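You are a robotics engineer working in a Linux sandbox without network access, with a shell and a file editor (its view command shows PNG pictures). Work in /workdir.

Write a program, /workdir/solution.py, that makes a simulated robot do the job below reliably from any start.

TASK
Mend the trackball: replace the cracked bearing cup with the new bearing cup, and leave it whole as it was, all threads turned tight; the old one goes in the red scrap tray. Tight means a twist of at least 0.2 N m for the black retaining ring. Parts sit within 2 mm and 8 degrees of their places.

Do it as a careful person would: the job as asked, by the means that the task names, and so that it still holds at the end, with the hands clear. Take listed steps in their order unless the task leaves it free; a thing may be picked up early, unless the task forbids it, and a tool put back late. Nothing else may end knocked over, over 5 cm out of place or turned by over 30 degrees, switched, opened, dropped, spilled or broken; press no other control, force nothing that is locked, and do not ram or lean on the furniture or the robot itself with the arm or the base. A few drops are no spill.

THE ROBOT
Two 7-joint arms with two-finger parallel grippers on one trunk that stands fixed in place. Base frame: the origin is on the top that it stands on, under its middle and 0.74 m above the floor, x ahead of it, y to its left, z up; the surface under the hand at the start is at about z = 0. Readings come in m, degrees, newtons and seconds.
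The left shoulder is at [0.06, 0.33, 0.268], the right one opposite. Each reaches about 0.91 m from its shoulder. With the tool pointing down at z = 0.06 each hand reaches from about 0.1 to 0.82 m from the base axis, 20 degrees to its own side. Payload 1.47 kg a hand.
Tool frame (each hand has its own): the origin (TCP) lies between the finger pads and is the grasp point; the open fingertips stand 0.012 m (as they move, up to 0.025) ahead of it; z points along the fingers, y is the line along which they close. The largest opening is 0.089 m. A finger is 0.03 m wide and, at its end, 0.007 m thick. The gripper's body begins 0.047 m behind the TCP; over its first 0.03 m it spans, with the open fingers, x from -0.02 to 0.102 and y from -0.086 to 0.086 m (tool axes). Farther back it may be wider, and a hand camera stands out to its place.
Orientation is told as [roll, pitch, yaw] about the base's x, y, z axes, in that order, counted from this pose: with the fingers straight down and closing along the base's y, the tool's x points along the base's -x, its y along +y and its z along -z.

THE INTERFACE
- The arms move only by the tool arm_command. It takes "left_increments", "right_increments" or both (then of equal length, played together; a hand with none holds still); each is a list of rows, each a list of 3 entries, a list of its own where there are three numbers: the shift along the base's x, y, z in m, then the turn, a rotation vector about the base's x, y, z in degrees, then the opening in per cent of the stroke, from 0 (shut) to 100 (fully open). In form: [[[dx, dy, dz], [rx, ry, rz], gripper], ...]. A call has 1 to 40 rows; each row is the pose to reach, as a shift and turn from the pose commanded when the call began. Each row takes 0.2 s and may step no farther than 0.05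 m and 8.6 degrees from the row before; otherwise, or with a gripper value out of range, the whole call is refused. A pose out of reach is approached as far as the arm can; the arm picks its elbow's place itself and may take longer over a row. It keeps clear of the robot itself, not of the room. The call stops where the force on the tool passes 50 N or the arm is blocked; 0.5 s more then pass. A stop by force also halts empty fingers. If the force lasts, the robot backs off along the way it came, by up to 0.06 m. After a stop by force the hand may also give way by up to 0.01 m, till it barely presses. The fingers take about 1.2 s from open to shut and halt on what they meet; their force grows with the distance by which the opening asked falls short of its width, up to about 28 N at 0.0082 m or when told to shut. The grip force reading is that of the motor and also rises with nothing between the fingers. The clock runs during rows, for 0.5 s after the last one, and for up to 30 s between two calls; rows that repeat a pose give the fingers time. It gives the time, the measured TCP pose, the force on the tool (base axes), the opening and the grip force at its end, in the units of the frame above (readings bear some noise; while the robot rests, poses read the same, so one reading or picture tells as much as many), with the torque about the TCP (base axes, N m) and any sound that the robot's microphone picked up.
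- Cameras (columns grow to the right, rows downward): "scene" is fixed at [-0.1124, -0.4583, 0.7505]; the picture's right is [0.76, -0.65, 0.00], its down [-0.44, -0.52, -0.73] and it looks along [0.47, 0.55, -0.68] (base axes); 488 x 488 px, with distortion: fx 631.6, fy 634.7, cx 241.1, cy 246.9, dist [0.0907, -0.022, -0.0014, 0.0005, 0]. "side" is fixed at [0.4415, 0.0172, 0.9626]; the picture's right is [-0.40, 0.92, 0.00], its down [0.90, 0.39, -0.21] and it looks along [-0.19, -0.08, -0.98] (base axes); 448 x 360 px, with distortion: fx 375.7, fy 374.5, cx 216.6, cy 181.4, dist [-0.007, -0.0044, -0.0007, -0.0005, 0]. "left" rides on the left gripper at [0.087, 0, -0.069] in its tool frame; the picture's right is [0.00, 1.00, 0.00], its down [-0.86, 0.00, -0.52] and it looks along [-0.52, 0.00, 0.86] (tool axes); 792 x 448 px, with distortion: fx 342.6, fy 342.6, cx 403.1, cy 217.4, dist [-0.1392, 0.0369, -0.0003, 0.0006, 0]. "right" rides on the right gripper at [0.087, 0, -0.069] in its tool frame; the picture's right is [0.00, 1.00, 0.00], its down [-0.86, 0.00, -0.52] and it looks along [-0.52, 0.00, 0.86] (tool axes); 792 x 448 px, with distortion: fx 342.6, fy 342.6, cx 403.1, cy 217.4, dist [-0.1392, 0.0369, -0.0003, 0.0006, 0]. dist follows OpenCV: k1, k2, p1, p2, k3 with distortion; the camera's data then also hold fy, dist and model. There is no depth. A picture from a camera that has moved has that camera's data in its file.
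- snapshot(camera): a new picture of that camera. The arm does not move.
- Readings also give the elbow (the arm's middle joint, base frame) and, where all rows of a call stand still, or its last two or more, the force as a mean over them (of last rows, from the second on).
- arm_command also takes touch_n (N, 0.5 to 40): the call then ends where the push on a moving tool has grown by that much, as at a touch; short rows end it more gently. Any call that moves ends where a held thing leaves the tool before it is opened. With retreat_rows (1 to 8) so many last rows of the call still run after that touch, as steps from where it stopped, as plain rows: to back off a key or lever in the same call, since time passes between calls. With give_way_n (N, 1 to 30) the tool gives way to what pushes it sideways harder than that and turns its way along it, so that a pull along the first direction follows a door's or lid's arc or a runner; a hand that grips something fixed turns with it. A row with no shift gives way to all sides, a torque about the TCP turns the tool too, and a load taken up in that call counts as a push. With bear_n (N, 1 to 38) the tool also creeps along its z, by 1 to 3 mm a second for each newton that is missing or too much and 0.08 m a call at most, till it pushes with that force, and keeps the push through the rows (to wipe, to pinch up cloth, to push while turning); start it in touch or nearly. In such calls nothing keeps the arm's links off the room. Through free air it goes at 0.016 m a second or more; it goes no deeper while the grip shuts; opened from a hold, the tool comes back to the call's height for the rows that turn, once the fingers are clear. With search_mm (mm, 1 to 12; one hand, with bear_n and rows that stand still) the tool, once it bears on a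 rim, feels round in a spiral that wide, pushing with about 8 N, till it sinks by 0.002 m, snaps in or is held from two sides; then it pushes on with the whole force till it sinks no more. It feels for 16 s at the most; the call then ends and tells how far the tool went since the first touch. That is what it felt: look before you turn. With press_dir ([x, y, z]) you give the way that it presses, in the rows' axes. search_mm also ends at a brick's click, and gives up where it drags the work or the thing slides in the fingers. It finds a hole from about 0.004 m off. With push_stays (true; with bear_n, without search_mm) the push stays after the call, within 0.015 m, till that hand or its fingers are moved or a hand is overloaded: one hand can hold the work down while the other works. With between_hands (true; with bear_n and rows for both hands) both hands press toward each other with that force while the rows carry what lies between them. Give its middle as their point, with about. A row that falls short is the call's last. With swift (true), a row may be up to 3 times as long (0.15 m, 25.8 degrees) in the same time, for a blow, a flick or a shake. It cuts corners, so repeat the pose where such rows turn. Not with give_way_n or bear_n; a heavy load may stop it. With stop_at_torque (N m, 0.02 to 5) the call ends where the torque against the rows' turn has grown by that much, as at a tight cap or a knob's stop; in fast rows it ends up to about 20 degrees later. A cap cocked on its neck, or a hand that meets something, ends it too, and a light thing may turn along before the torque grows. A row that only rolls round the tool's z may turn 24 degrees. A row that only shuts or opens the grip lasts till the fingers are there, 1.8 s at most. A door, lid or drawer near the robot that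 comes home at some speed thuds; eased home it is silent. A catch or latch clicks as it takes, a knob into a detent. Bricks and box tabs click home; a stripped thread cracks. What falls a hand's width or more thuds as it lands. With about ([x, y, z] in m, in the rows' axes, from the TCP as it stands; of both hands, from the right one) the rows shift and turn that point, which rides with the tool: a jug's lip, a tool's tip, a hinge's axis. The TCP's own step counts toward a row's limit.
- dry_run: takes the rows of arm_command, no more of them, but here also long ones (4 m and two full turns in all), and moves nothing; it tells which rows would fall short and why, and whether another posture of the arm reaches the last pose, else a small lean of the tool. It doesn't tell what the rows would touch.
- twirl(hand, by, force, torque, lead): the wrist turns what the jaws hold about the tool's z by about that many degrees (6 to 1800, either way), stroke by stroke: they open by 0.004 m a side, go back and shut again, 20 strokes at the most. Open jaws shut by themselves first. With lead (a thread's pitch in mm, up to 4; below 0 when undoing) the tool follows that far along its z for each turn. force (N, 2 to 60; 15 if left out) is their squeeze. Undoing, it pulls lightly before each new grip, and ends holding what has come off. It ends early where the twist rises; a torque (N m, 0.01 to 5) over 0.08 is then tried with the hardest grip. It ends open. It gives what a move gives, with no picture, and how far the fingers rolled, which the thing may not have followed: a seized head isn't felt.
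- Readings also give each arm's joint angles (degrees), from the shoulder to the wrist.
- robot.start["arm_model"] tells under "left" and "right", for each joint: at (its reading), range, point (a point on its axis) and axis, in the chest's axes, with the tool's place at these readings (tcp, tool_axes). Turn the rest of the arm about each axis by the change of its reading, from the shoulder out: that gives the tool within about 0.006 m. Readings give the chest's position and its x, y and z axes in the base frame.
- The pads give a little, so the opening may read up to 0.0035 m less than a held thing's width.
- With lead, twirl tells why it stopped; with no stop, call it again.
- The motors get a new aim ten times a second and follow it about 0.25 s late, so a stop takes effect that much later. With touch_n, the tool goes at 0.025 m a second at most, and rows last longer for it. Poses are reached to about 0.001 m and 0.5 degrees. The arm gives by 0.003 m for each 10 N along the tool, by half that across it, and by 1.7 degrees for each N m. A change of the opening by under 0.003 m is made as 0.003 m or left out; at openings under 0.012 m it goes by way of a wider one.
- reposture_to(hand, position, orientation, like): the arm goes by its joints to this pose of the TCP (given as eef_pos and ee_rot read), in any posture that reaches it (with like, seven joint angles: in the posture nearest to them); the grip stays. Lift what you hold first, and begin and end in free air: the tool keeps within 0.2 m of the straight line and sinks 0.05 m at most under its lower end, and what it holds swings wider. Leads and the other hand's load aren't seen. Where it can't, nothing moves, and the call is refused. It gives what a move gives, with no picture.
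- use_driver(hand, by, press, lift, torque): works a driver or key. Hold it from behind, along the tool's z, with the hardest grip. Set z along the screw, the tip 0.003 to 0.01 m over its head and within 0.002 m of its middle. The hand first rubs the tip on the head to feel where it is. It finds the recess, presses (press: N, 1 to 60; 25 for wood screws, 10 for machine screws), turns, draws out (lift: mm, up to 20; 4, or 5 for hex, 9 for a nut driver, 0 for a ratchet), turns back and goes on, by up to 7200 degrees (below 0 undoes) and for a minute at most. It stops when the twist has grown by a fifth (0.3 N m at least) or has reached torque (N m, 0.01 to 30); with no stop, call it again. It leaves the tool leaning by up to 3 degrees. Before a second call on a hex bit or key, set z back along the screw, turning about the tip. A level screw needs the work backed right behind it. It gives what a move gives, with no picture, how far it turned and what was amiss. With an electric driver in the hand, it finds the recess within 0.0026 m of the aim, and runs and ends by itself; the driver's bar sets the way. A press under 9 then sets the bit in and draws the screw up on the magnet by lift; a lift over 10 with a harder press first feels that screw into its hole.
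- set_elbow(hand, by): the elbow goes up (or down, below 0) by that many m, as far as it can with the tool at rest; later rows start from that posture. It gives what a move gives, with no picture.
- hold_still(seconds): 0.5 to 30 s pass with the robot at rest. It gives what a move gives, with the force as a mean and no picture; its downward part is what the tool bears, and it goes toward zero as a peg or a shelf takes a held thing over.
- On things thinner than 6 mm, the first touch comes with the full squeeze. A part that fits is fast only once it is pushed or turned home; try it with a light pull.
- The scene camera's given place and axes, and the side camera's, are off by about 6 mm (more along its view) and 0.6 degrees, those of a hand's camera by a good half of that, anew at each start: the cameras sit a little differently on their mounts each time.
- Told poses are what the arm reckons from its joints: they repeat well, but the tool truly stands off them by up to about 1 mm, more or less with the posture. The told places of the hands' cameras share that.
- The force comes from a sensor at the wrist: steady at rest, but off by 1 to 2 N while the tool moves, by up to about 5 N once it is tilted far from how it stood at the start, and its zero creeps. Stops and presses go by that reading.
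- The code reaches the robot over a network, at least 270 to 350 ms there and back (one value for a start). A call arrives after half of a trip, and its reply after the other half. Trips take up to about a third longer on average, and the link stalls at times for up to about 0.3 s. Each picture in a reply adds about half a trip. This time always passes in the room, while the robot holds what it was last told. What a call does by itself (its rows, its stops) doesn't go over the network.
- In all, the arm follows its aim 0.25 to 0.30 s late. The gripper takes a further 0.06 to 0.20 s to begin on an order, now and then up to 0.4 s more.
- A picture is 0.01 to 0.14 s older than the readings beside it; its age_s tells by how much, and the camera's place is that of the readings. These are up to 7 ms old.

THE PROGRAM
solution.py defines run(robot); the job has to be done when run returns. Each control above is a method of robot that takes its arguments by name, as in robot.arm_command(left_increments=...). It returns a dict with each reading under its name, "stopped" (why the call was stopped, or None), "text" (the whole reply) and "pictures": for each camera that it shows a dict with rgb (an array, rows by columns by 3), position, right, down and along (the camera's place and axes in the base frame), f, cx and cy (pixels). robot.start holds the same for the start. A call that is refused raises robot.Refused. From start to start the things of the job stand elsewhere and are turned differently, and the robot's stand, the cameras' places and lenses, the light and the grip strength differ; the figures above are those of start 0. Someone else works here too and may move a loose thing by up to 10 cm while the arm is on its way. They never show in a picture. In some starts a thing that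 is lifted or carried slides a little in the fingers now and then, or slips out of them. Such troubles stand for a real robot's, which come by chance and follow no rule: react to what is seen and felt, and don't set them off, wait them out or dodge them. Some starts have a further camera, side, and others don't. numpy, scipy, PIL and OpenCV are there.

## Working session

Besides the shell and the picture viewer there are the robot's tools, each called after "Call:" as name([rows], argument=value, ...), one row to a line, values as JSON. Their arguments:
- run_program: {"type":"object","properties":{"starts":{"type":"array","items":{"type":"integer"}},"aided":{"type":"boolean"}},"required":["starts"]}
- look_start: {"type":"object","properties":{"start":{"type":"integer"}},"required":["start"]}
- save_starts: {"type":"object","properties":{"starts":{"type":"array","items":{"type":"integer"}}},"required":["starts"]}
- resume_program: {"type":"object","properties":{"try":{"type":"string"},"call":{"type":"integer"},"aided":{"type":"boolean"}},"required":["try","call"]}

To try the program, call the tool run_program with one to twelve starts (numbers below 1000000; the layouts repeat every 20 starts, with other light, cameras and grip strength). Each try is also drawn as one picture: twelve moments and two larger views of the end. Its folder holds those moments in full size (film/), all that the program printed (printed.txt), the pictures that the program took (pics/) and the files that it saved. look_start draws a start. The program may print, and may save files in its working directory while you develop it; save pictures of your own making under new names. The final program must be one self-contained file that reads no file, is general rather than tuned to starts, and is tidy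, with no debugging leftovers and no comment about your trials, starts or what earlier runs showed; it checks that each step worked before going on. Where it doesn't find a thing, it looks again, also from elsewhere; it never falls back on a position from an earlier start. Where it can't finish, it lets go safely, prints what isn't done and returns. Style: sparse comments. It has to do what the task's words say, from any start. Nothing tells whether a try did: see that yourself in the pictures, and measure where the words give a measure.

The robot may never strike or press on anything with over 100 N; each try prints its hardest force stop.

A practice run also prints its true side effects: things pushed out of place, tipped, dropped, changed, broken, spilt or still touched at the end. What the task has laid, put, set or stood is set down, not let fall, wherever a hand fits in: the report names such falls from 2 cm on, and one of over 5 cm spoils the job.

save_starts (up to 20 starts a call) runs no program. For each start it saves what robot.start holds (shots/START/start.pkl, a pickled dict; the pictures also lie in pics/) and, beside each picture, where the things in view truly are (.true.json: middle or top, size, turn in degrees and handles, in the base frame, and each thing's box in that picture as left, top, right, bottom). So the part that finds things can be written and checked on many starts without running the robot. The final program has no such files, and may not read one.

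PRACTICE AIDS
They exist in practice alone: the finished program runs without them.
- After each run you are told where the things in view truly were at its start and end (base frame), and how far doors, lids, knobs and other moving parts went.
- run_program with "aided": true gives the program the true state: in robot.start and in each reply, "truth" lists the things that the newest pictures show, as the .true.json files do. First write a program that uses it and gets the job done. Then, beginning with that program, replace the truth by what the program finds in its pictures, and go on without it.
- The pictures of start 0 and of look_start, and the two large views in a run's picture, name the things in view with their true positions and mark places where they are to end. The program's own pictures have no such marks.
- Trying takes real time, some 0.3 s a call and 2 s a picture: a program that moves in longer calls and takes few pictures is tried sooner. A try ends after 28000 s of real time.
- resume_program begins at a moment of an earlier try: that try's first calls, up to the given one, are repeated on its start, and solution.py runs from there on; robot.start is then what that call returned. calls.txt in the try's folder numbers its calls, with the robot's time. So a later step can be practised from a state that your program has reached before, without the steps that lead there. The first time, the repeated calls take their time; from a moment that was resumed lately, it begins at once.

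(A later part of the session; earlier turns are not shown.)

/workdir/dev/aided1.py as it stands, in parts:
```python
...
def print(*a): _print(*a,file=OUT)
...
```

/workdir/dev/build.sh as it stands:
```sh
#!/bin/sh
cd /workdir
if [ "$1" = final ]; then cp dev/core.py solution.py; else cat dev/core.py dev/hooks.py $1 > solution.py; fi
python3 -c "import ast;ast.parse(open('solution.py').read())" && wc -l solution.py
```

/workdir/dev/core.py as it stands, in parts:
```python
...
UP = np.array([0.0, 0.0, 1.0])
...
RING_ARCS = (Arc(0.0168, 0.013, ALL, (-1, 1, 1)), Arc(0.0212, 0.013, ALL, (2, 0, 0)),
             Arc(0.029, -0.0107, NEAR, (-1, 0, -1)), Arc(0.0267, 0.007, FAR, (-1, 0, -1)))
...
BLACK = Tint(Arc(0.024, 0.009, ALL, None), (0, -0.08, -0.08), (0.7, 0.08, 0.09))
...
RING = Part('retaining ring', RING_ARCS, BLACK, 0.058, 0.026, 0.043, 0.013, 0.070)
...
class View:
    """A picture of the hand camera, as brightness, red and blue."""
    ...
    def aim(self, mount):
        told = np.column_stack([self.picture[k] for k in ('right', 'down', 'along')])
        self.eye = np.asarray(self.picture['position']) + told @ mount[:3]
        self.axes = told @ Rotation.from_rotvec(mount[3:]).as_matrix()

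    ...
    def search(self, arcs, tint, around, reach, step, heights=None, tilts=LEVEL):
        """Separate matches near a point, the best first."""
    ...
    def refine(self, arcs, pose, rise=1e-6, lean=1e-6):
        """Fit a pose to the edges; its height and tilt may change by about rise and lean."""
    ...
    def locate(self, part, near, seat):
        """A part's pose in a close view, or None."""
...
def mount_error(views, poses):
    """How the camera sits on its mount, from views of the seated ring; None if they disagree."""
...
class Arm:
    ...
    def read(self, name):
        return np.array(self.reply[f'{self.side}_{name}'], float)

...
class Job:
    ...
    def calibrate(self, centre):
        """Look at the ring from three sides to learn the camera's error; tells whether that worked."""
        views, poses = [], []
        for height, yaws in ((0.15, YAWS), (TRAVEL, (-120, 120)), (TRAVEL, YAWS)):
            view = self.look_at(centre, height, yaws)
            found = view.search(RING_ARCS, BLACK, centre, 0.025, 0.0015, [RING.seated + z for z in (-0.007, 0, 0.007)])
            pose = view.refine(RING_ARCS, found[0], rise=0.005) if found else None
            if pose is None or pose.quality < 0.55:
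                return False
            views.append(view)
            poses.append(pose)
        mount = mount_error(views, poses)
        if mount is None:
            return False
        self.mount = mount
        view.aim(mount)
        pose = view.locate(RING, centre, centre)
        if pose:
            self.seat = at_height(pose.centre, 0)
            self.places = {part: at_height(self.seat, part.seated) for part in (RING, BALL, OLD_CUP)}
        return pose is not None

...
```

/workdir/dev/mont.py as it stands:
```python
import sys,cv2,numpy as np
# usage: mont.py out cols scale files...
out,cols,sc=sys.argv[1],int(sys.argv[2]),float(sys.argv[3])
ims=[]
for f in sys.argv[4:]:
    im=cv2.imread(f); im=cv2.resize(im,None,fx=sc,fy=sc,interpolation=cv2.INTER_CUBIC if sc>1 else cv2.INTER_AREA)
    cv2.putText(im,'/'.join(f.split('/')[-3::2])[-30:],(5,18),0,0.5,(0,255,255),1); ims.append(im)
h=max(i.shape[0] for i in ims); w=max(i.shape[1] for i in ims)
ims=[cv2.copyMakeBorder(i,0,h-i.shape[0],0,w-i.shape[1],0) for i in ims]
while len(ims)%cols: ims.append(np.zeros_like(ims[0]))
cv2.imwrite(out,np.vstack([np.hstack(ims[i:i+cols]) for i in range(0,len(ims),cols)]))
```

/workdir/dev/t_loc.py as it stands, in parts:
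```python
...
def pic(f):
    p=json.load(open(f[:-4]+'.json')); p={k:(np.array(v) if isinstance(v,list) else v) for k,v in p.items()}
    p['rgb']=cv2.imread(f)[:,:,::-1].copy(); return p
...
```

View /tmp/m102.png

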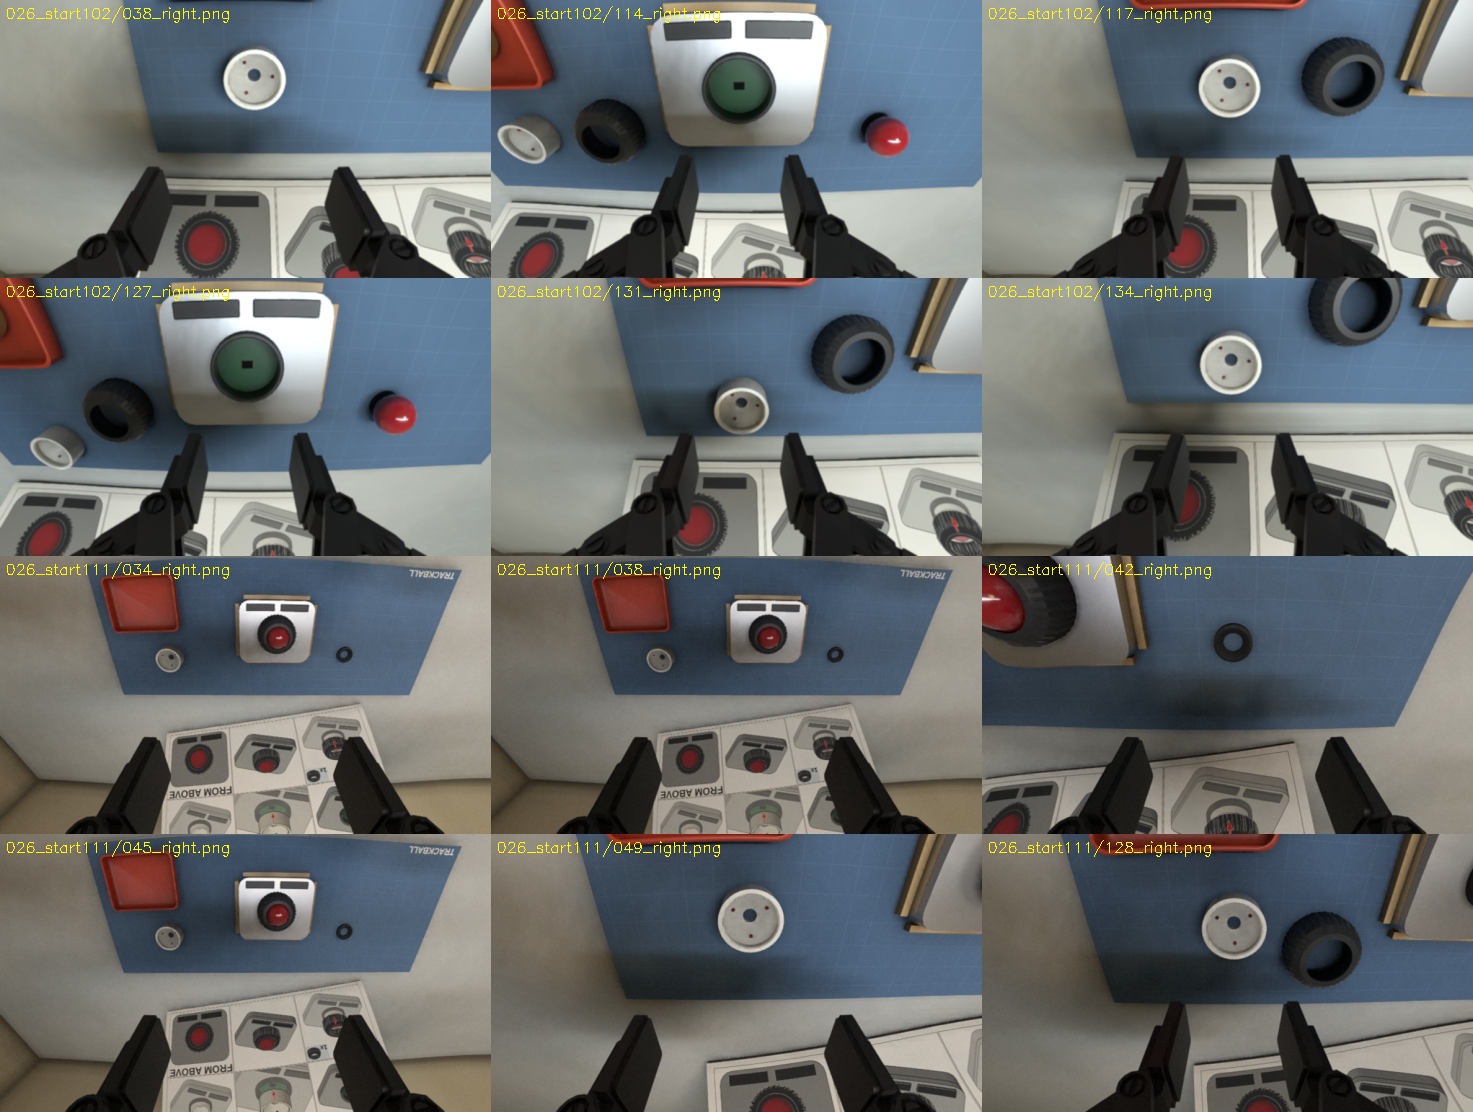

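```bash
cd /workdir && Q=runs/026_start111/pics; python3 dev/mont.py /tmp/m111.png 3 0.62 $Q/008_right.png $Q/012_right.png $Q/016_right.png $Q/020_right.png $Q/023_right.png $Q/027_right.png $Q/031_right.png $Q/034_right.png; cat $Q/008_right.json | head -c 700; echo; sed -n 1,40p dev/t_loc.py
```

```text
{"position": [0.1532, 0.0496, 0.3598], "right": [-0.0017, 1.0, -0.0002], "down": [0.8551, 0.0016, 0.5184], "along": [0.5184, 0.0008, -0.8551], "f": 342.6, "cx": 403.1, "cy": 217.4, "fy": 342.6, "dist": [-0.1392, 0.0369, -0.0003, 0.0006, 0], "model": "radial", "age_s": 0.098}
import sys,json,cv2,numpy as np,time
sys.path.insert(0,'/workdir/dev')
import core
from core import *
def pic(f):
    p=json.load(open(f[:-4]+'.json')); p={k:(np.array(v) if isinstance(v,list) else v) for k,v in p.items()}
    p['rgb']=cv2.imread(f)[:,:,::-1].copy(); return p
if __name__=='__main__':
    v0=View(pic('runs/019_start30/pics/007_right.png'),np.zeros(6),np.zeros(3)); cast=np.median(v0.colours,(0,1))*(0,1,1)
    m=np.array([-0.0021, 0.0003, 0.0027, -0.0029, 0.0066, 0.0004])
    for n in (143,148,156):
        v=View(pic(f'runs/019_start30/pics/{n}_right.png'),m,cast); t=time.time()
        near=np.array([0.245,0.2,0.0345])
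        print(n,v.locate(NEW_CUP,near,near),time.time()-t)
        f=v.search(CUP_ARCS,WHITE,near,0.04,0.0015); print('  level',f[:2])
        f=v.search(CUP_ARCS,WHITE,near,0.04,0.0015,[0.0105,0.0205,0.0245,0.0405,0.0345],TILTS); print('  tilt',f[:2])
        p=v.refine(CUP_ARCS,f[0],0.005,0.2); print('  ',p,v.tinted(WHITE,p.centre,p.axis), np.round(np.nanmedian(v.at(v.outline(WHITE.arc,p.centre,p.axis,20)[0]),0),3))
```

View /tmp/m111.png

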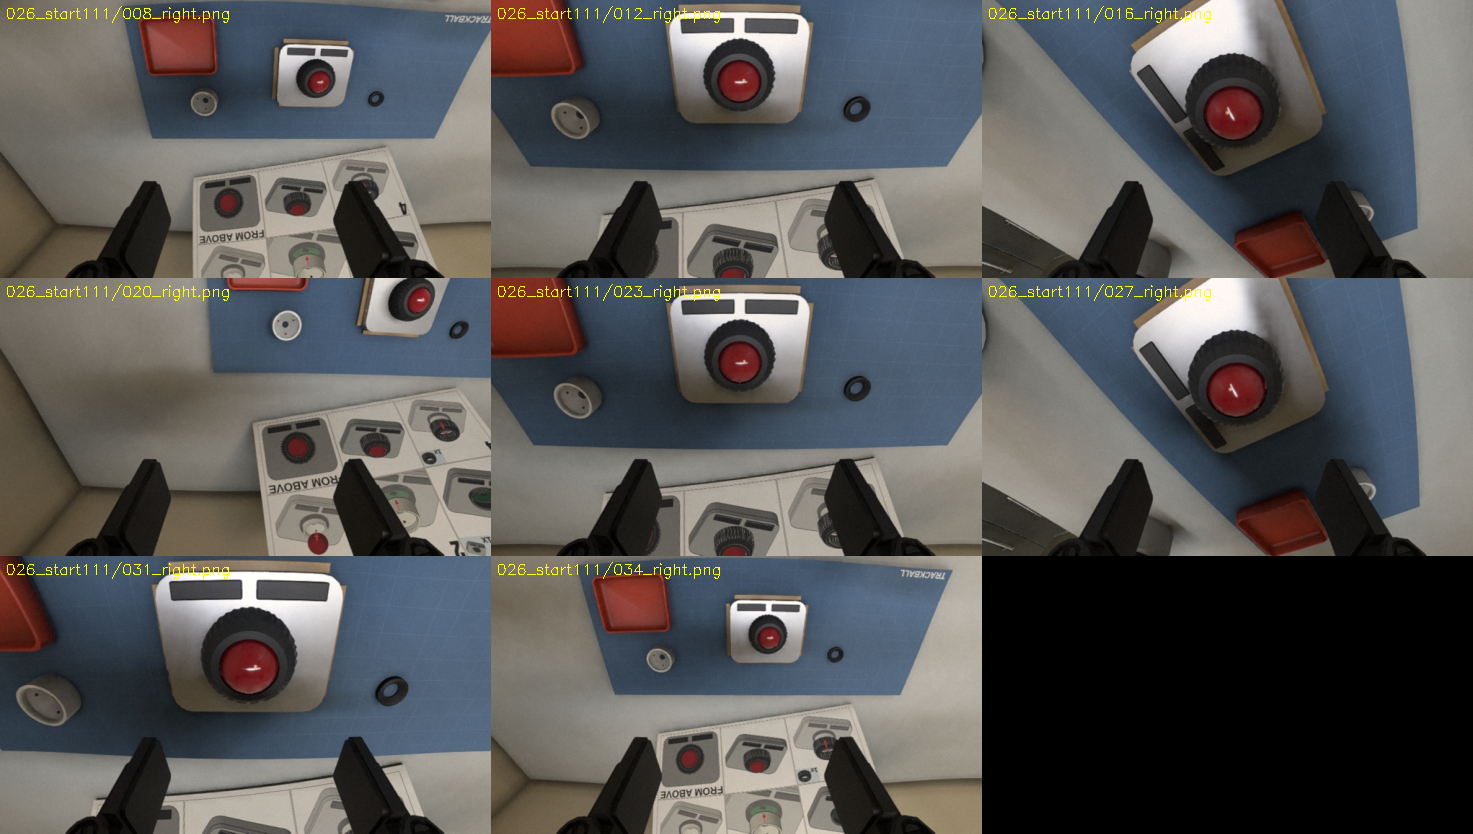

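```bash
cd /workdir && grep -h "= mount" runs/0{19,20,21,22,23,24,25}_start*/out.txt | sed 's/.*\] \[/[/' | sort -t, -k2 -n | head -14; cat > dev/t_cal.py <<'E'
import sys,glob
sys.path.insert(0,'/workdir/dev')
from t_loc import *
def go(d,idx):
    fs=sorted(glob.glob(d+'/pics/*_right.png'))[1:]
    v0=View(pic(fs[0]),np.zeros(6),np.zeros(3)); cast=np.median(v0.colours,(0,1))*(0,1,1)
    v0=View(pic(fs[0]),np.zeros(6),cast)
    c=v0.search(RING_ARCS, BLACK, np.array([0.28, 0.05, RING.seated]), (0.12, 0.35), 0.002)[0].centre
    out=[]
    for k in idx:
        v=View(pic(fs[k]),np.zeros(6),cast)
        found = v.search(RING_ARCS, BLACK, c, 0.025, 0.0015, [RING.seated + z for z in (-0.007, 0, 0.007)])
        p=v.refine(RING_ARCS, found[0], rise=0.005) if found else None
        out.append(None if p is None else (round(float(found[0].quality),2),round(float(p.quality),2),np.round(p.centre,4).tolist()))
    print(d,np.round(c,3),*out)
go('runs/026_start111',(1,2,4,5,6))
for d in sorted(glob.glob('runs/026_start1*')): go(d,(1,2,3))
E
python3 dev/t_cal.py
```

```text
[0.96, 0.72, 0.79]
[0.88, 0.73, 0.76]
[0.93, 0.77, 0.82]
[0.97, 0.77, 0.83]
[0.91, 0.79, 0.79]
[0.96, 0.79, 0.86]
[0.98, 0.79, 0.84]
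[0.98, 0.79, 0.8]
[0.89, 0.8, 0.78]
[0.89, 0.81, 0.8]
[0.98, 0.81, 0.82]
[0.98, 0.81, 0.84]
[1.0, 0.81, 0.86]
[0.94, 0.82, 0.81]
runs/026_start111 [0.246 0.152 0.043] (0.88, 0.94, [0.2428, 0.1505, 0.0498]) (0.42, 0.29, [0.2463, 0.1487, 0.0379]) (0.77, 0.87, [0.2429, 0.1504, 0.0498]) (0.45, 0.72, [0.2469, 0.1509, 0.0502]) (0.63, 0.72, [0.2426, 0.1508, 0.0506])
runs/026_start100 [0.296 0.004 0.043] (0.89, 0.96, [0.2994, 0.0023, 0.039]) (0.6, 0.83, [0.2964, -0.004, 0.0401]) (0.66, 0.82, [0.2995, 0.0017, 0.0397])
runs/026_start101 [0.244 0.098 0.043] (0.9, 0.96, [0.2441, 0.0978, 0.0447]) (0.6, 0.88, [0.244, 0.1019, 0.0452]) (0.55, 0.83, [0.2439, 0.0979, 0.0455])
runs/026_start102 [0.288 0.048 0.043] (0.73, 0.91, [0.2922, 0.0487, 0.039]) (0.82, 0.92, [0.2954, 0.0528, 0.0396]) (0.61, 0.78, [0.2924, 0.0489, 0.0402])
runs/026_start103 [0.294 0.106 0.043] (0.88, 0.99, [0.2947, 0.1057, 0.0434]) (0.51, 0.78, [0.3009, 0.0969, 0.0446]) (0.63, 0.87, [0.2948, 0.1056, 0.0441])
runs/026_start104 [0.244 0.148 0.043] (0.91, 0.98, [0.2441, 0.1484, 0.0462]) (0.7, 0.84, [0.2444, 0.1504, 0.0468]) (0.73, 0.84, [0.2441, 0.1486, 0.047])
runs/026_start105 [0.244 0.1   0.043] (0.92, 0.99, [0.246, 0.1002, 0.0403]) (0.74, 0.87, [0.2444, 0.0982, 0.041]) (0.66, 0.85, [0.2458, 0.1, 0.0412])
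runs/026_start106 [0.288 0.048 0.043] (0.84, 0.95, [0.2905, 0.0478, 0.0442]) (0.64, 0.92, [0.2941, 0.054, 0.0448]) (0.5, 0.78, [0.2908, 0.048, 0.0455])
runs/026_start107 [ 0.244 -0.008  0.043] (0.93, 0.99, [0.2445, -0.0057, 0.0428]) (0.73, 0.9, [0.2412, 0.0012, 0.0438]) (0.63, 0.84, [0.2445, -0.0052, 0.0439])
runs/026_start108 [0.24  0.102 0.043] (0.78, 0.97, [0.2438, 0.1031, 0.0368]) (0.68, 0.92, [0.2484, 0.0998, 0.0374]) (0.54, 0.82, [0.2436, 0.103, 0.0381])
runs/026_start109 [0.286 0.046 0.043] (0.82, 0.93, [0.2889, 0.0466, 0.0407]) (0.9, 0.93, [0.294, 0.0559, 0.041]) (0.61, 0.81, [0.2891, 0.0468, 0.0412])
runs/026_start110 [0.246 0.2   0.043] (0.9, 0.99, [0.2485, 0.1981, 0.0423]) (0.53, 0.76, [0.2411, 0.1973, 0.0428]) (0.62, 0.85, [0.2483, 0.1978, 0.0433])
runs/026_start111 [0.246 0.152 0.043] (0.88, 0.94, [0.2428, 0.1505, 0.0498]) (0.42, 0.29, [0.2463, 0.1487, 0.0379]) (0.58, 0.83, [0.2439, 0.1501, 0.0485])
```

```bash
cd /workdir && cp dev/core.py dev/core_v3.py && python3 - <<'E'
p='dev/core.py'; s=open(p).read()
old="""            found = view.search(RING_ARCS, BLACK, centre, 0.025, 0.0015, [RING.seated + z for z in (-0.007, 0, 0.007)])
            pose = view.refine(RING_ARCS, found[0], rise=0.005) if found else None
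"""
new="""            fits = [view.refine(RING_ARCS, guess, rise=0.005) for z in (-0.008, -0.004, 0, 0.004, 0.008)
                    for guess in view.search(RING_ARCS, BLACK, centre + z * UP, 0.025, 0.0015)[:1]]
            pose = max(fits, key=lambda fit: fit.quality, default=None)
"""
assert old in s
open(p,'w').write(s.replace(old,new))
E
cat > dev/t_cal.py <<'E'
import sys,glob,time
sys.path.insert(0,'/workdir/dev')
from t_loc import *
def go(d,idx):
    fs=sorted(glob.glob(d+'/pics/*_right.png'))[1:]
    v0=View(pic(fs[0]),np.zeros(6),np.zeros(3)); cast=np.median(v0.colours,(0,1))*(0,1,1)
    v0=View(pic(fs[0]),np.zeros(6),cast)
    centre=v0.search(RING_ARCS, BLACK, np.array([0.28, 0.05, RING.seated]), (0.12, 0.35), 0.002)[0].centre
    res=[]
    for mode in (0,1):
        views,poses=[],[]; t=time.process_time()
        for k in idx:
            view=View(pic(fs[k]),np.zeros(6),cast)
            if mode:
                fits = [view.refine(RING_ARCS, guess, rise=0.005) for z in (-0.008, -0.004, 0, 0.004, 0.008)
                        for guess in view.search(RING_ARCS, BLACK, centre + z * UP, 0.025, 0.0015)[:1]]
                pose = max(fits, key=lambda fit: fit.quality, default=None)
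            else:
                found = view.search(RING_ARCS, BLACK, centre, 0.025, 0.0015, [RING.seated + z for z in (-0.007, 0, 0.007)])
                pose=view.refine(RING_ARCS, found[0], rise=0.005)
            views.append(view); poses.append(pose)
        t=time.process_time()-t
        m=mount_error(views,poses); seat=None
        if m is not None:
            view.aim(m); p=view.locate(RING,centre,centre); seat=p and p.centre
        res.append(([round(float(p.quality),2) for p in poses],seat,t))
    a,b=res
    print(d[5:],a[0],b[0],None if b[1] is None else np.round(b[1],4), 'diff mm', None if a[1] is None or b[1] is None else round(1000*float(np.linalg.norm(a[1]-b[1])),2),f'{a[2]:.1f}s {b[2]:.1f}s')
go('runs/026_start111',(1,2,6)); go('runs/026_start111',(4,5,6))
for d in sorted(glob.glob('runs/02[356]_start*')):
    if not d.endswith('111'): go(d,(1,2,3))
E
python3 dev/t_cal.py
```

```text
026_start111 [0.94, 0.29, 0.72] [0.95, 0.72, 0.71] [0.2448 0.1495 0.043 ] diff mm 3.27 1.2s 3.6s
026_start111 [0.87, 0.72, 0.72] [0.88, 0.72, 0.71] [0.2448 0.1496 0.043 ] diff mm 0.01 0.6s 4.5s
023_start60 [0.99, 0.83, 0.82] [0.99, 0.84, 0.84] [ 0.2954 -0.0003  0.043 ] diff mm 0.01 0.8s 4.3s
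023_start61 [0.99, 0.83, 0.84] [0.99, 0.83, 0.86] [0.2448 0.0998 0.043 ] diff mm 0.01 0.9s 4.0s
023_start62 [0.98, 0.89, 0.83] [0.98, 0.89, 0.85] [0.2949 0.0502 0.043 ] diff mm 0.01 0.9s 4.0s
023_start63 [0.97, 0.84, 0.83] [0.98, 0.84, 0.84] [0.295  0.1001 0.043 ] diff mm 0.01 0.8s 3.0s
023_start64 [0.99, 0.83, 0.84] [0.99, 0.83, 0.85] [0.2456 0.1496 0.043 ] diff mm 0.01 0.9s 3.9s
023_start65 [0.99, 0.93, 0.86] [0.99, 0.93, 0.87] [0.2456 0.1006 0.043 ] diff mm 0.01 0.9s 4.0s
023_start66 [0.96, 0.84, 0.83] [0.96, 0.86, 0.84] [0.2947 0.0504 0.043 ] diff mm 0.01 1.0s 3.9s
023_start67 [0.97, 0.83, 0.8] [0.97, 0.85, 0.83] [0.2439 0.0007 0.043 ] diff mm 0.0 1.1s 4.5s
023_start68 [0.98, 0.82, 0.86] [0.99, 0.83, 0.86] [0.2449 0.0994 0.043 ] diff mm 0.0 0.9s 4.1s
023_start69 [0.96, 0.72, 0.79] [0.97, 0.72, 0.82] [0.2952 0.0493 0.043 ] diff mm 0.01 1.0s 5.0s
023_start70 [1.0, 0.81, 0.86] [1.0, 0.83, 0.86] [0.2458 0.2    0.043 ] diff mm 0.0 0.8s 3.6s
023_start71 [0.98, 0.82, 0.83] [0.99, 0.82, 0.84] [0.2443 0.1503 0.043 ] diff mm 0.01 0.9s 3.7s
025_start80 [0.97, 0.82, 0.83] [0.99, 0.84, 0.83] [0.2958 0.0004 0.043 ] diff mm 0.01 0.8s 4.2s
025_start81 [0.99, 0.86, 0.83] [0.99, 0.85, 0.83] [0.2451 0.1004 0.043 ] diff mm 0.01 0.9s 4.5s
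025_start82 [0.98, 0.87, 0.82] [0.98, 0.87, 0.83] [0.2958 0.0499 0.043 ] diff mm 0.01 1.0s 4.2s
025_start83 [0.91, 0.9, 0.78] [0.92, 0.91, 0.79] [0.2948 0.1005 0.043 ] diff mm 0.01 0.9s 4.2s
025_start84 [0.94, 0.82, 0.81] [0.94, 0.82, 0.82] [0.2445 0.1498 0.043 ] diff mm 0.0 0.8s 4.2s
025_start85 [0.94, 0.87, 0.81] [0.94, 0.87, 0.82] [0.2453 0.1    0.043 ] diff mm 0.01 0.9s 4.1s
025_start86 [0.95, 0.9, 0.86] [0.97, 0.9, 0.86] [0.2949 0.0504 0.043 ] diff mm 0.01 0.9s 3.2s
025_start87 [0.98, 0.89, 0.86] [0.98, 0.9, 0.87] [0.2448 0.0003 0.043 ] diff mm 0.01 0.9s 4.4s
025_start88 [0.97, 0.88, 0.83] [0.97, 0.9, 0.84] [0.2458 0.0999 0.043 ] diff mm 0.01 0.9s 4.5s
025_start89 [0.96, 0.83, 0.78] [0.97, 0.83, 0.79] [0.2951 0.0509 0.043 ] diff mm 0.01 0.9s 4.2s
025_start90 [0.99, 0.82, 0.84] [0.99, 0.82, 0.85] [0.2454 0.2003 0.043 ] diff mm 0.01 0.8s 3.9s
025_start91 [0.89, 0.81, 0.8] [0.89, 0.82, 0.81] [0.2448 0.1503 0.043 ] diff mm 0.02 1.1s 3.9s
026_start100 [0.96, 0.83, 0.82] [0.97, 0.84, 0.84] [ 0.2962 -0.0003  0.043 ] diff mm 0.01 1.1s 4.1s
026_start101 [0.96, 0.88, 0.83] [0.97, 0.88, 0.84] [0.2452 0.0999 0.043 ] diff mm 0.01 0.8s 3.9s
026_start102 [0.91, 0.92, 0.78] [0.91, 0.93, 0.78] [0.2952 0.05   0.043 ] diff mm 0.01 0.9s 3.5s
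026_start103 [0.99, 0.78, 0.87] [0.99, 0.78, 0.89] [0.2953 0.0994 0.043 ] diff mm 0.01 0.9s 4.1s
026_start104 [0.98, 0.84, 0.84] [0.99, 0.84, 0.85] [0.2448 0.1494 0.043 ] diff mm 0.0 1.0s 4.6s
026_start105 [0.99, 0.87, 0.85] [0.99, 0.87, 0.85] [0.2446 0.0995 0.043 ] diff mm 0.01 0.7s 4.2s
026_start106 [0.95, 0.92, 0.78] [0.95, 0.92, 0.79] [0.2943 0.0501 0.043 ] diff mm 0.01 0.9s 3.7s
026_start107 [0.99, 0.9, 0.84] [0.99, 0.92, 0.86] [ 0.2447 -0.0011  0.043 ] diff mm 0.01 0.9s 4.3s
026_start108 [0.97, 0.92, 0.82] [0.97, 0.91, 0.83] [0.2452 0.1001 0.043 ] diff mm 0.01 1.0s 4.4s
026_start109 [0.93, 0.93, 0.81] [0.94, 0.93, 0.82] [0.2943 0.0499 0.043 ] diff mm 0.02 0.9s 4.1s
026_start110 [0.99, 0.76, 0.85] [0.99, 0.77, 0.88] [0.2447 0.1996 0.043 ] diff mm 0.01 1.0s 4.1s
```

```bash
cd /workdir && dev/build.sh final && cat > dev/pat.py <<'E'
import sys,glob
ab={'arm_command':'a','dry_run':'','snapshot':'S','set_elbow':'','twirl':'T'}
import difflib
def pat(d):
    out=[];t0=0
    for l in open(d+'/calls.txt'):
        l=l.split(); t=float(l[1]); c=ab.get(l[3],'?')
        if c: out.append(c if not (c=='a' and t-t0>6.5 and l[0]!='2') else 'L')
        t0=t
    return ''.join(out)
for d in sorted(glob.glob(sys.argv[1])):
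    p=pat(d); print(d[-3:],' '.join(str(len(x))+('L' if 'L' in x else '')+('T'*x.count('T')) for x in p.split('S')))
E
python3 dev/pat.py 'runs/026_*'
```

```text
795 solution.py
100 5 1 1 1 1 1 1 1 1 1 13T 1 10 1 7 3 1 1 10 1 1 1 11 1 10 1 12 8T 1 1 2
101 5 1 1 1 1 1 1 1 1 1 12T 1 7 3 1 1 10 1 1 1 11 1 10 1 1 12 8T 1 1 2
102 5 1 1 1 1 1 1 1 1 1 12T 1 7 3 1 1 10 1 1 1 6 1 1 13L 1 10 1 12 8T 1 1 2
103 5 1 1 1 1 1 1 1 1 1 12T 1 7 3 1 1 10 1 1 1 11 1 10 1 12 8T 1 1 2
104 4 1 1 1 1 1 1 1 1 1 12T 1 7 3 1 1 10 1 1 1 11 1 10 1 12 8T 1 1 2
105 5 1 1 1 1 1 1 1 1 1 12T 1 7 3 1 1 10 1 1 1 11 1 10 1 12 8T 1 1 2
106 5 1 1 1 1 1 1 1 1 1 1 1 1 1 12T 1 7 3 1 1 10 1 1 1 10 1 11 1 10 1 12 8T 1 1 2
107 4 1 1 1 1 1 1 1 1 1 12T 1 7 3 1 1 10 1 1 1 12L 1 10 1 12 8T 1 1 2
108 5 1 1 1 1 1 1 1 1 1 12T 1 7 3 1 1 10 1 1 1 11 1 10 1 12 8T 1 1 2
109 4 1 1 1 1 1 1 1 1 1 12T 1 7 3 1 1 10 1 1 1 13L 1 10 1 12 8T 1 1 2
110 5 1 1 1 1 1 2 2 1 1 12T 1 7 3 2 1 10 1 1 1 11 1 10 1 12 8T 1 1 2
111 5 1 1 1 1 1 1 1 1 1 1 1 1 12T 1 7 3 1 1 10 1 1 1 12 1 10 1 12 8T 1 1 2
```

Call:
run_program(starts=[112,113,114,115,116,117,118,119,120,121,122,123], aided=false)

```text
start 112: the program ran to its end; ended at 316 s after 172 calls; force stops 0; side effects: none; picture: runs/027_start112/film.png
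truly, at the start (base frame, m): new bearing cup middle [0.357, 0.034, 0.021], turned 155.0 degrees; red ball middle [0.245, 0.1, 0.049], turned -90.0 degrees; black retaining ring middle [0.245, 0.1, 0.043], turned -90.0 degrees; scrap tray top [0.235, -0.1, 0.014], turned -63.0 degrees; leaflet middle [0.516, 0.084, 0.133], turned -87.0 degrees; red scrap tray middle [0.235, -0.1, 0.019], turned -63.0 degrees; trackball housing middle [0.245, 0.1, 0.024], turned -90.0 degrees; blue kit board middle [0.255, 0.1, 0.009], turned -90.0 degrees
truly, at the end (base frame, m): new bearing cup middle [0.244, 0.1, 0.035], turned 149.0 degrees; red ball middle [0.244, 0.1, 0.049], turned -93.0 degrees; black retaining ring middle [0.245, 0.1, 0.043], turned -62.0 degrees; cracked bearing cup middle [0.234, -0.099, 0.025], turned -89.0 degrees; scrap tray top [0.235, -0.1, 0.014], turned -63.0 degrees; trackball housing middle [0.245, 0.1, 0.024], turned -90.0 degrees; red scrap tray middle [0.235, -0.1, 0.019], turned -63.0 degrees; blue kit board middle [0.255, 0.1, 0.009], turned -90.0 degrees; leaflet middle [0.516, 0.084, 0.133], turned -87.0 degrees; second keyboard half middle [0.198, 0.737, 0.021], turned -90.0 degrees
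The trackball is mended.

start 113: the program ran to its end; ended at 355 s after 198 calls; force stops 0; side effects: none; picture: runs/027_start113/film.png
truly, at the start (base frame, m): new bearing cup middle [0.408, -0.003, 0.021], turned -86.0 degrees; red ball middle [0.295, 0.05, 0.049], turned -90.0 degrees; black retaining ring middle [0.295, 0.05, 0.043], turned -90.0 degrees; scrap tray top [0.237, -0.081, 0.014], turned 170.0 degrees; leaflet middle [0.573, 0.127, 0.133], turned -84.0 degrees; trackball housing middle [0.295, 0.05, 0.024], turned -90.0 degrees; blue kit board middle [0.305, 0.05, 0.009], turned -90.0 degrees; red scrap tray middle [0.237, -0.081, 0.019], turned 170.0 degrees
truly, at the end (base frame, m): new bearing cup middle [0.295, 0.05, 0.035], turned -91.0 degrees; red ball middle [0.295, 0.05, 0.049], turned -91.0 degrees; black retaining ring middle [0.295, 0.05, 0.043], turned -69.0 degrees; cracked bearing cup middle [0.238, -0.082, 0.025], turned -89.0 degrees; scrap tray top [0.237, -0.081, 0.014], turned 170.0 degrees; trackball housing middle [0.295, 0.05, 0.024], turned -91.0 degrees; blue kit board middle [0.305, 0.05, 0.009], turned -90.0 degrees; red scrap tray middle [0.237, -0.081, 0.019], turned 170.0 degrees; leaflet middle [0.573, 0.127, 0.133], turned -84.0 degrees
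The trackball is mended.

start 114: the program ran to its end; ended at 321 s after 171 calls; force stops 0; side effects: none; picture: runs/027_start114/film.png
truly, at the start (base frame, m): new bearing cup middle [0.39, 0.106, 0.021], turned 145.0 degrees; red ball middle [0.295, 0.1, 0.049], turned -90.0 degrees; black retaining ring middle [0.295, 0.1, 0.043], turned -90.0 degrees; scrap tray top [0.25, -0.105, 0.014], turned -90.0 degrees; red scrap tray middle [0.25, -0.105, 0.019], turned -90.0 degrees; leaflet middle [0.583, 0.131, 0.133], turned -93.0 degrees; trackball housing middle [0.295, 0.1, 0.024], turned -90.0 degrees; blue kit board middle [0.305, 0.1, 0.009], turned -90.0 degrees
truly, at the end (base frame, m): new bearing cup middle [0.295, 0.099, 0.035], turned 149.0 degrees; red ball middle [0.295, 0.099, 0.049], turned -94.0 degrees; black retaining ring middle [0.295, 0.1, 0.043], turned -94.0 degrees; cracked bearing cup middle [0.251, -0.106, 0.025], turned -90.0 degrees; scrap tray top [0.25, -0.105, 0.014], turned -90.0 degrees; trackball housing middle [0.295, 0.1, 0.024], turned -91.0 degrees; red scrap tray middle [0.25, -0.105, 0.019], turned -90.0 degrees; blue kit board middle [0.305, 0.1, 0.009], turned -90.0 degrees; leaflet middle [0.583, 0.131, 0.133], turned -93.0 degrees; second keyboard half middle [0.248, 0.737, 0.021], turned -90.0 degrees
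The trackball is mended.

start 115: the program ran to its end; ended at 319 s after 170 calls; force stops 0; side effects: none; picture: runs/027_start115/film.png
truly, at the start (base frame, m): new bearing cup middle [0.358, -0.118, 0.021], turned -168.0 degrees; red ball middle [0.295, 0.05, 0.049], turned -90.0 degrees; black retaining ring middle [0.295, 0.05, 0.043], turned -90.0 degrees; scrap tray top [0.247, -0.083, 0.014], turned 21.0 degrees; leaflet middle [0.566, 0.087, 0.133], turned -96.0 degrees; trackball housing middle [0.295, 0.05, 0.024], turned -90.0 degrees; blue kit board middle [0.305, 0.05, 0.009], turned -90.0 degrees; red scrap tray middle [0.247, -0.083, 0.019], turned 21.0 degrees
truly, at the end (base frame, m): new bearing cup middle [0.295, 0.05, 0.035], turned 149.0 degrees; red ball middle [0.295, 0.05, 0.049], turned -91.0 degrees; black retaining ring middle [0.295, 0.05, 0.043], turned -99.0 degrees; cracked bearing cup middle [0.247, -0.082, 0.025], turned -90.0 degrees; scrap tray top [0.247, -0.083, 0.014], turned 20.0 degrees; trackball housing middle [0.295, 0.05, 0.024], turned -90.0 degrees; blue kit board middle [0.305, 0.05, 0.009], turned -90.0 degrees; red scrap tray middle [0.247, -0.083, 0.019], turned 20.0 degrees; leaflet middle [0.566, 0.087, 0.133], turned -96.0 degrees; second keyboard half middle [0.248, 0.687, 0.021], turned -90.0 degrees
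The trackball is mended.

start 116: the program ran to its end; ended at 315 s after 172 calls; force stops 0; side effects: none; picture: runs/027_start116/film.png
truly, at the start (base frame, m): new bearing cup middle [0.353, 0.025, 0.021], turned 162.0 degrees; red ball middle [0.245, 0.1, 0.049], turned -90.0 degrees; black retaining ring middle [0.245, 0.1, 0.043], turned -90.0 degrees; scrap tray top [0.2, -0.105, 0.014], turned -90.0 degrees; leaflet middle [0.534, -0.009, 0.133], turned -94.0 degrees; trackball housing middle [0.245, 0.1, 0.024], turned -90.0 degrees; red scrap tray middle [0.2, -0.105, 0.019], turned -90.0 degrees; blue kit board middle [0.255, 0.1, 0.009], turned -90.0 degrees
truly, at the end (base frame, m): new bearing cup middle [0.245, 0.1, 0.035], turned 148.0 degrees; red ball middle [0.245, 0.1, 0.049], turned -91.0 degrees; black retaining ring middle [0.245, 0.1, 0.043], turned -92.0 degrees; cracked bearing cup middle [0.2, -0.105, 0.025], turned -89.0 degrees; scrap tray top [0.2, -0.105, 0.014], turned -90.0 degrees; trackball housing middle [0.245, 0.1, 0.024], turned -91.0 degrees; blue kit board middle [0.255, 0.1, 0.009], turned -90.0 degrees; red scrap tray middle [0.2, -0.105, 0.019], turned -90.0 degrees; leaflet middle [0.534, -0.009, 0.133], turned -94.0 degrees; second keyboard half middle [0.198, 0.737, 0.021], turned -90.0 degrees
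The trackball is mended.

start 117: the program ran to its end; ended at 336 s after 171 calls; force stops 0; side effects: none; picture: runs/027_start117/film.png
truly, at the start (base frame, m): new bearing cup middle [0.417, -0.129, 0.021], turned 38.0 degrees; red ball middle [0.295, 0.0, 0.049], turned -90.0 degrees; black retaining ring middle [0.295, 0.0, 0.043], turned -90.0 degrees; cracked bearing cup middle [0.295, 0.0, 0.035], turned -90.0 degrees; scrap tray top [0.25, -0.205, 0.014], turned -90.0 degrees; trackball housing middle [0.295, 0.0, 0.024], turned -90.0 degrees; red scrap tray middle [0.25, -0.205, 0.019], turned -90.0 degrees; leaflet middle [0.58, -0.021, 0.133], turned -85.0 degrees; blue kit board middle [0.305, 0.0, 0.009], turned -90.0 degrees
truly, at the end (base frame, m): new bearing cup middle [0.296, 0.001, 0.035], turned 35.0 degrees; red ball middle [0.296, 0.001, 0.049], turned -89.0 degrees; black retaining ring middle [0.295, 0.0, 0.043], turned -85.0 degrees; cracked bearing cup middle [0.252, -0.204, 0.025], turned -89.0 degrees; scrap tray top [0.25, -0.205, 0.014], turned -90.0 degrees; trackball housing middle [0.295, 0.0, 0.024], turned -90.0 degrees; blue kit board middle [0.305, 0.0, 0.009], turned -90.0 degrees; red scrap tray middle [0.25, -0.205, 0.019], turned -90.0 degrees; leaflet middle [0.58, -0.021, 0.133], turned -85.0 degrees; second keyboard half middle [0.248, 0.637, 0.021], turned -90.0 degrees
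The trackball is mended.

start 118: the program ran to its end; ended at 331 s after 170 calls; force stops 0; side effects: none; picture: runs/027_start118/film.png
truly, at the start (base frame, m): new bearing cup middle [0.3, -0.09, 0.021], turned -177.0 degrees; red ball middle [0.245, 0.1, 0.049], turned -90.0 degrees; black retaining ring middle [0.245, 0.1, 0.043], turned -90.0 degrees; scrap tray top [0.2, -0.105, 0.014], turned -90.0 degrees; leaflet middle [0.51, 0.024, 0.133], turned -88.0 degrees; red scrap tray middle [0.2, -0.105, 0.019], turned -90.0 degrees; trackball housing middle [0.245, 0.1, 0.024], turned -90.0 degrees; blue kit board middle [0.255, 0.1, 0.009], turned -90.0 degrees
truly, at the end (base frame, m): new bearing cup middle [0.245, 0.1, 0.035], turned 149.0 degrees; red ball middle [0.245, 0.1, 0.049], turned -90.0 degrees; black retaining ring middle [0.245, 0.1, 0.043], turned -92.0 degrees; cracked bearing cup middle [0.202, -0.104, 0.025], turned -89.0 degrees; scrap tray top [0.2, -0.105, 0.014], turned -90.0 degrees; trackball housing middle [0.245, 0.1, 0.024], turned -91.0 degrees; blue kit board middle [0.255, 0.1, 0.009], turned -90.0 degrees; leaflet middle [0.51, 0.024, 0.133], turned -88.0 degrees; red scrap tray middle [0.2, -0.105, 0.019], turned -90.0 degrees
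The trackball is mended.

start 119: the program ran to its end; ended at 332 s after 180 calls; force stops 0; side effects: none; picture: runs/027_start119/film.png
truly, at the start (base frame, m): new bearing cup middle [0.302, 0.08, 0.021], turned -56.0 degrees; red ball middle [0.245, 0.2, 0.049], turned -90.0 degrees; black retaining ring middle [0.245, 0.2, 0.043], turned -90.0 degrees; scrap tray top [0.209, 0.068, 0.014], turned -86.0 degrees; leaflet middle [0.532, 0.145, 0.133], turned -88.0 degrees; red scrap tray middle [0.209, 0.068, 0.019], turned -86.0 degrees; trackball housing middle [0.245, 0.2, 0.024], turned -90.0 degrees; blue kit board middle [0.255, 0.2, 0.009], turned -90.0 degrees
truly, at the end (base frame, m): new bearing cup middle [0.245, 0.2, 0.035], turned -91.0 degrees; red ball middle [0.245, 0.2, 0.049], turned -92.0 degrees; black retaining ring middle [0.245, 0.2, 0.043], turned -115.0 degrees; cracked bearing cup middle [0.209, 0.068, 0.025], turned -89.0 degrees; scrap tray top [0.209, 0.068, 0.014], turned -86.0 degrees; red scrap tray middle [0.209, 0.068, 0.019], turned -86.0 degrees; trackball housing middle [0.245, 0.2, 0.024], turned -90.0 degrees; blue kit board middle [0.255, 0.2, 0.009], turned -90.0 degrees; leaflet middle [0.532, 0.145, 0.133], turned -88.0 degrees
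The trackball is mended.

start 120: the program ran to its end; ended at 324 s after 172 calls; force stops 0; side effects: none; picture: runs/027_start120/film.png
truly, at the start (base frame, m): new bearing cup middle [0.399, -0.155, 0.021], turned 105.0 degrees; red ball middle [0.295, 0.0, 0.049], turned -90.0 degrees; black retaining ring middle [0.295, 0.0, 0.043], turned -90.0 degrees; scrap tray top [0.282, -0.185, 0.014], turned -132.0 degrees; leaflet middle [0.597, 0.002, 0.133], turned -94.0 degrees; red scrap tray middle [0.282, -0.185, 0.019], turned -132.0 degrees; trackball housing middle [0.295, 0.0, 0.024], turned -90.0 degrees; blue kit board middle [0.305, 0.0, 0.009], turned -90.0 degrees
truly, at the end (base frame, m): new bearing cup middle [0.295, 0.0, 0.035], turned 30.0 degrees; red ball middle [0.295, 0.0, 0.049], turned -90.0 degrees; black retaining ring middle [0.295, 0.0, 0.043], turned -92.0 degrees; cracked bearing cup middle [0.28, -0.185, 0.025], turned -90.0 degrees; scrap tray top [0.282, -0.185, 0.014], turned -132.0 degrees; trackball housing middle [0.295, 0.0, 0.024], turned -91.0 degrees; blue kit board middle [0.305, 0.0, 0.009], turned -90.0 degrees; red scrap tray middle [0.282, -0.185, 0.019], turned -132.0 degrees; leaflet middle [0.597, 0.002, 0.133], turned -94.0 degrees; second keyboard half middle [0.248, 0.637, 0.021], turned -90.0 degrees
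The trackball is mended.

start 121: the program ran to its end; ended at 310 s after 171 calls; force stops 0; side effects: none; picture: runs/027_start121/film.png
truly, at the start (base frame, m): new bearing cup middle [0.293, -0.099, 0.021], turned -54.0 degrees; red ball middle [0.245, 0.1, 0.049], turned -90.0 degrees; black retaining ring middle [0.245, 0.1, 0.043], turned -90.0 degrees; scrap tray top [0.2, -0.105, 0.014], turned -90.0 degrees; leaflet middle [0.52, 0.155, 0.133], turned -88.0 degrees; red scrap tray middle [0.2, -0.105, 0.019], turned -90.0 degrees; trackball housing middle [0.245, 0.1, 0.024], turned -90.0 degrees; blue kit board middle [0.255, 0.1, 0.009], turned -90.0 degrees
truly, at the end (base frame, m): new bearing cup middle [0.245, 0.1, 0.035], turned -93.0 degrees; red ball middle [0.245, 0.1, 0.049], turned -96.0 degrees; black retaining ring middle [0.245, 0.1, 0.043], turned -91.0 degrees; cracked bearing cup middle [0.201, -0.105, 0.025], turned -89.0 degrees; scrap tray top [0.2, -0.105, 0.014], turned -90.0 degrees; trackball housing middle [0.245, 0.1, 0.024], turned -91.0 degrees; blue kit board middle [0.255, 0.1, 0.009], turned -90.0 degrees; red scrap tray middle [0.2, -0.105, 0.019], turned -90.0 degrees; leaflet middle [0.52, 0.155, 0.133], turned -88.0 degrees; second keyboard half middle [0.198, 0.737, 0.021], turned -90.0 degrees
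The trackball is mended.

start 122: the program ran to its end; ended at 342 s after 186 calls; force stops 0; side effects: none; picture: runs/027_start122/film.png
truly, at the start (base frame, m): new bearing cup middle [0.344, -0.148, 0.021], turned -146.0 degrees; red ball middle [0.295, 0.05, 0.049], turned -90.0 degrees; black retaining ring middle [0.295, 0.05, 0.043], turned -90.0 degrees; cracked bearing cup middle [0.295, 0.05, 0.035], turned -90.0 degrees; scrap tray top [0.25, -0.155, 0.014], turned -90.0 degrees; trackball housing middle [0.295, 0.05, 0.024], turned -90.0 degrees; blue kit board middle [0.305, 0.05, 0.009], turned -90.0 degrees; leaflet middle [0.555, -0.057, 0.133], turned -90.0 degrees; red scrap tray middle [0.25, -0.155, 0.019], turned -90.0 degrees
truly, at the end (base frame, m): new bearing cup middle [0.295, 0.05, 0.035], turned 149.0 degrees; red ball middle [0.295, 0.05, 0.049], turned -91.0 degrees; black retaining ring middle [0.295, 0.05, 0.043], turned -92.0 degrees; cracked bearing cup middle [0.248, -0.155, 0.025], turned -90.0 degrees; scrap tray top [0.25, -0.155, 0.014], turned -90.0 degrees; trackball housing middle [0.295, 0.05, 0.024], turned -91.0 degrees; blue kit board middle [0.305, 0.05, 0.009], turned -90.0 degrees; red scrap tray middle [0.25, -0.155, 0.019], turned -90.0 degrees; leaflet middle [0.555, -0.057, 0.133], turned -90.0 degrees; second keyboard half middle [0.248, 0.687, 0.021], turned -90.0 degrees
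The trackball is mended.

start 123: the program ran to its end; ended at 318 s after 172 calls; force stops 0; side effects: none; picture: runs/027_start123/film.png
truly, at the start (base frame, m): new bearing cup middle [0.403, -0.05, 0.021], turned -68.0 degrees; red ball middle [0.295, 0.1, 0.049], turned -90.0 degrees; black retaining ring middle [0.295, 0.1, 0.043], turned -90.0 degrees; scrap tray top [0.25, -0.105, 0.014], turned -90.0 degrees; leaflet middle [0.558, 0.041, 0.133], turned -91.0 degrees; trackball housing middle [0.295, 0.1, 0.024], turned -90.0 degrees; red scrap tray middle [0.25, -0.105, 0.019], turned -90.0 degrees; blue kit board middle [0.305, 0.1, 0.009], turned -90.0 degrees
truly, at the end (base frame, m): new bearing cup middle [0.296, 0.1, 0.035], turned -91.0 degrees; red ball middle [0.296, 0.1, 0.049], turned -90.0 degrees; black retaining ring middle [0.295, 0.1, 0.043], turned -94.0 degrees; cracked bearing cup middle [0.251, -0.105, 0.025], turned -90.0 degrees; scrap tray top [0.25, -0.105, 0.014], turned -90.0 degrees; trackball housing middle [0.295, 0.1, 0.024], turned -91.0 degrees; red scrap tray middle [0.25, -0.105, 0.019], turned -90.0 degrees; blue kit board middle [0.305, 0.1, 0.009], turned -90.0 degrees; leaflet middle [0.558, 0.041, 0.133], turned -91.0 degrees; second keyboard half middle [0.248, 0.737, 0.021], turned -90.0 degrees
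The trackball is mended.
```

```bash
cd /workdir && python3 dev/pat.py 'runs/027_*'; for s in 113 119 122; do ls runs/027_start$s/pics/*right.png | xargs -n1 basename | sed 's/_right.png//' | tr '\n' ' '; echo; done; python3 dev/mont.py /tmp/ends.png 3 0.6 $(for d in runs/027_start1*; do ls $d/pics/*right.png | tail -3 | head -1; done)
```

```text
112 5 1 1 1 1 1 1 1 1 1 12T 1 7 3 1 1 10 1 1 1 11 1 10 1 12 8T 1 1 2
113 5 1 1 1 1 1 1 1 1 1 12T 1 7 3 1 1 10 1 1 1 16 1 1 12 1 10 1 12 8T 1 1 2
114 4 1 1 1 1 1 1 1 1 1 12T 1 7 3 1 1 10 1 1 1 11 1 10 1 12 8T 1 1 2
115 5 1 1 1 1 1 1 1 1 1 12T 1 7 3 1 1 10 1 1 1 11 1 10 1 12 8T 1 1 2
116 5 1 1 1 1 1 1 1 1 1 12T 1 7 3 1 1 10 1 1 1 11 1 10 1 12 8T 1 1 2
117 5 1 1 1 1 1 1 1 1 1 12T 1 7 3 1 1 10 1 1 1 12L 1 10 1 12 8T 1 1 2
118 5 1 1 1 1 1 1 1 1 1 12T 1 7 3 1 1 10 1 1 1 11 1 10 1 12 8T 1 1 2
119 5 1 1 1 1 1 2 2 1 1 12T 1 7 3 2 1 10 1 1 1 11 1 10 1 12 9T 1 1 2
120 5 1 1 1 1 1 1 1 1 1 12T 1 7 3 1 1 10 1 1 1 12L 1 10 1 12 8T 1 1 2
121 5 1 1 1 1 1 1 1 1 1 12T 1 7 3 1 1 10 1 1 1 11 1 10 1 12 8T 1 1 2
122 5 1 1 1 1 1 1 1 1 1 12T 1 7 3 1 1 10 1 1 1 7 1 1 11 1 10 1 12 8T 1 1 2
123 5 1 1 1 1 1 1 1 1 1 12T 1 7 3 1 1 10 1 1 1 11 1 10 1 12 8T 1 1 2
000 008 012 016 020 024 027 031 034 038 042 063 066 078 084 087 091 107 110 113 117 141 144 147 165 168 184 187 206 218 221 224 
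000 008 012 016 020 024 027 033 040 044 048 069 073 084 090 097 100 116 119 123 126 143 146 162 165 184 197 201 205 
000 008 012 016 020 024 027 031 034 038 042 063 066 078 084 087 091 107 110 113 117 128 132 135 152 155 171 174 192 205 208 211 
```

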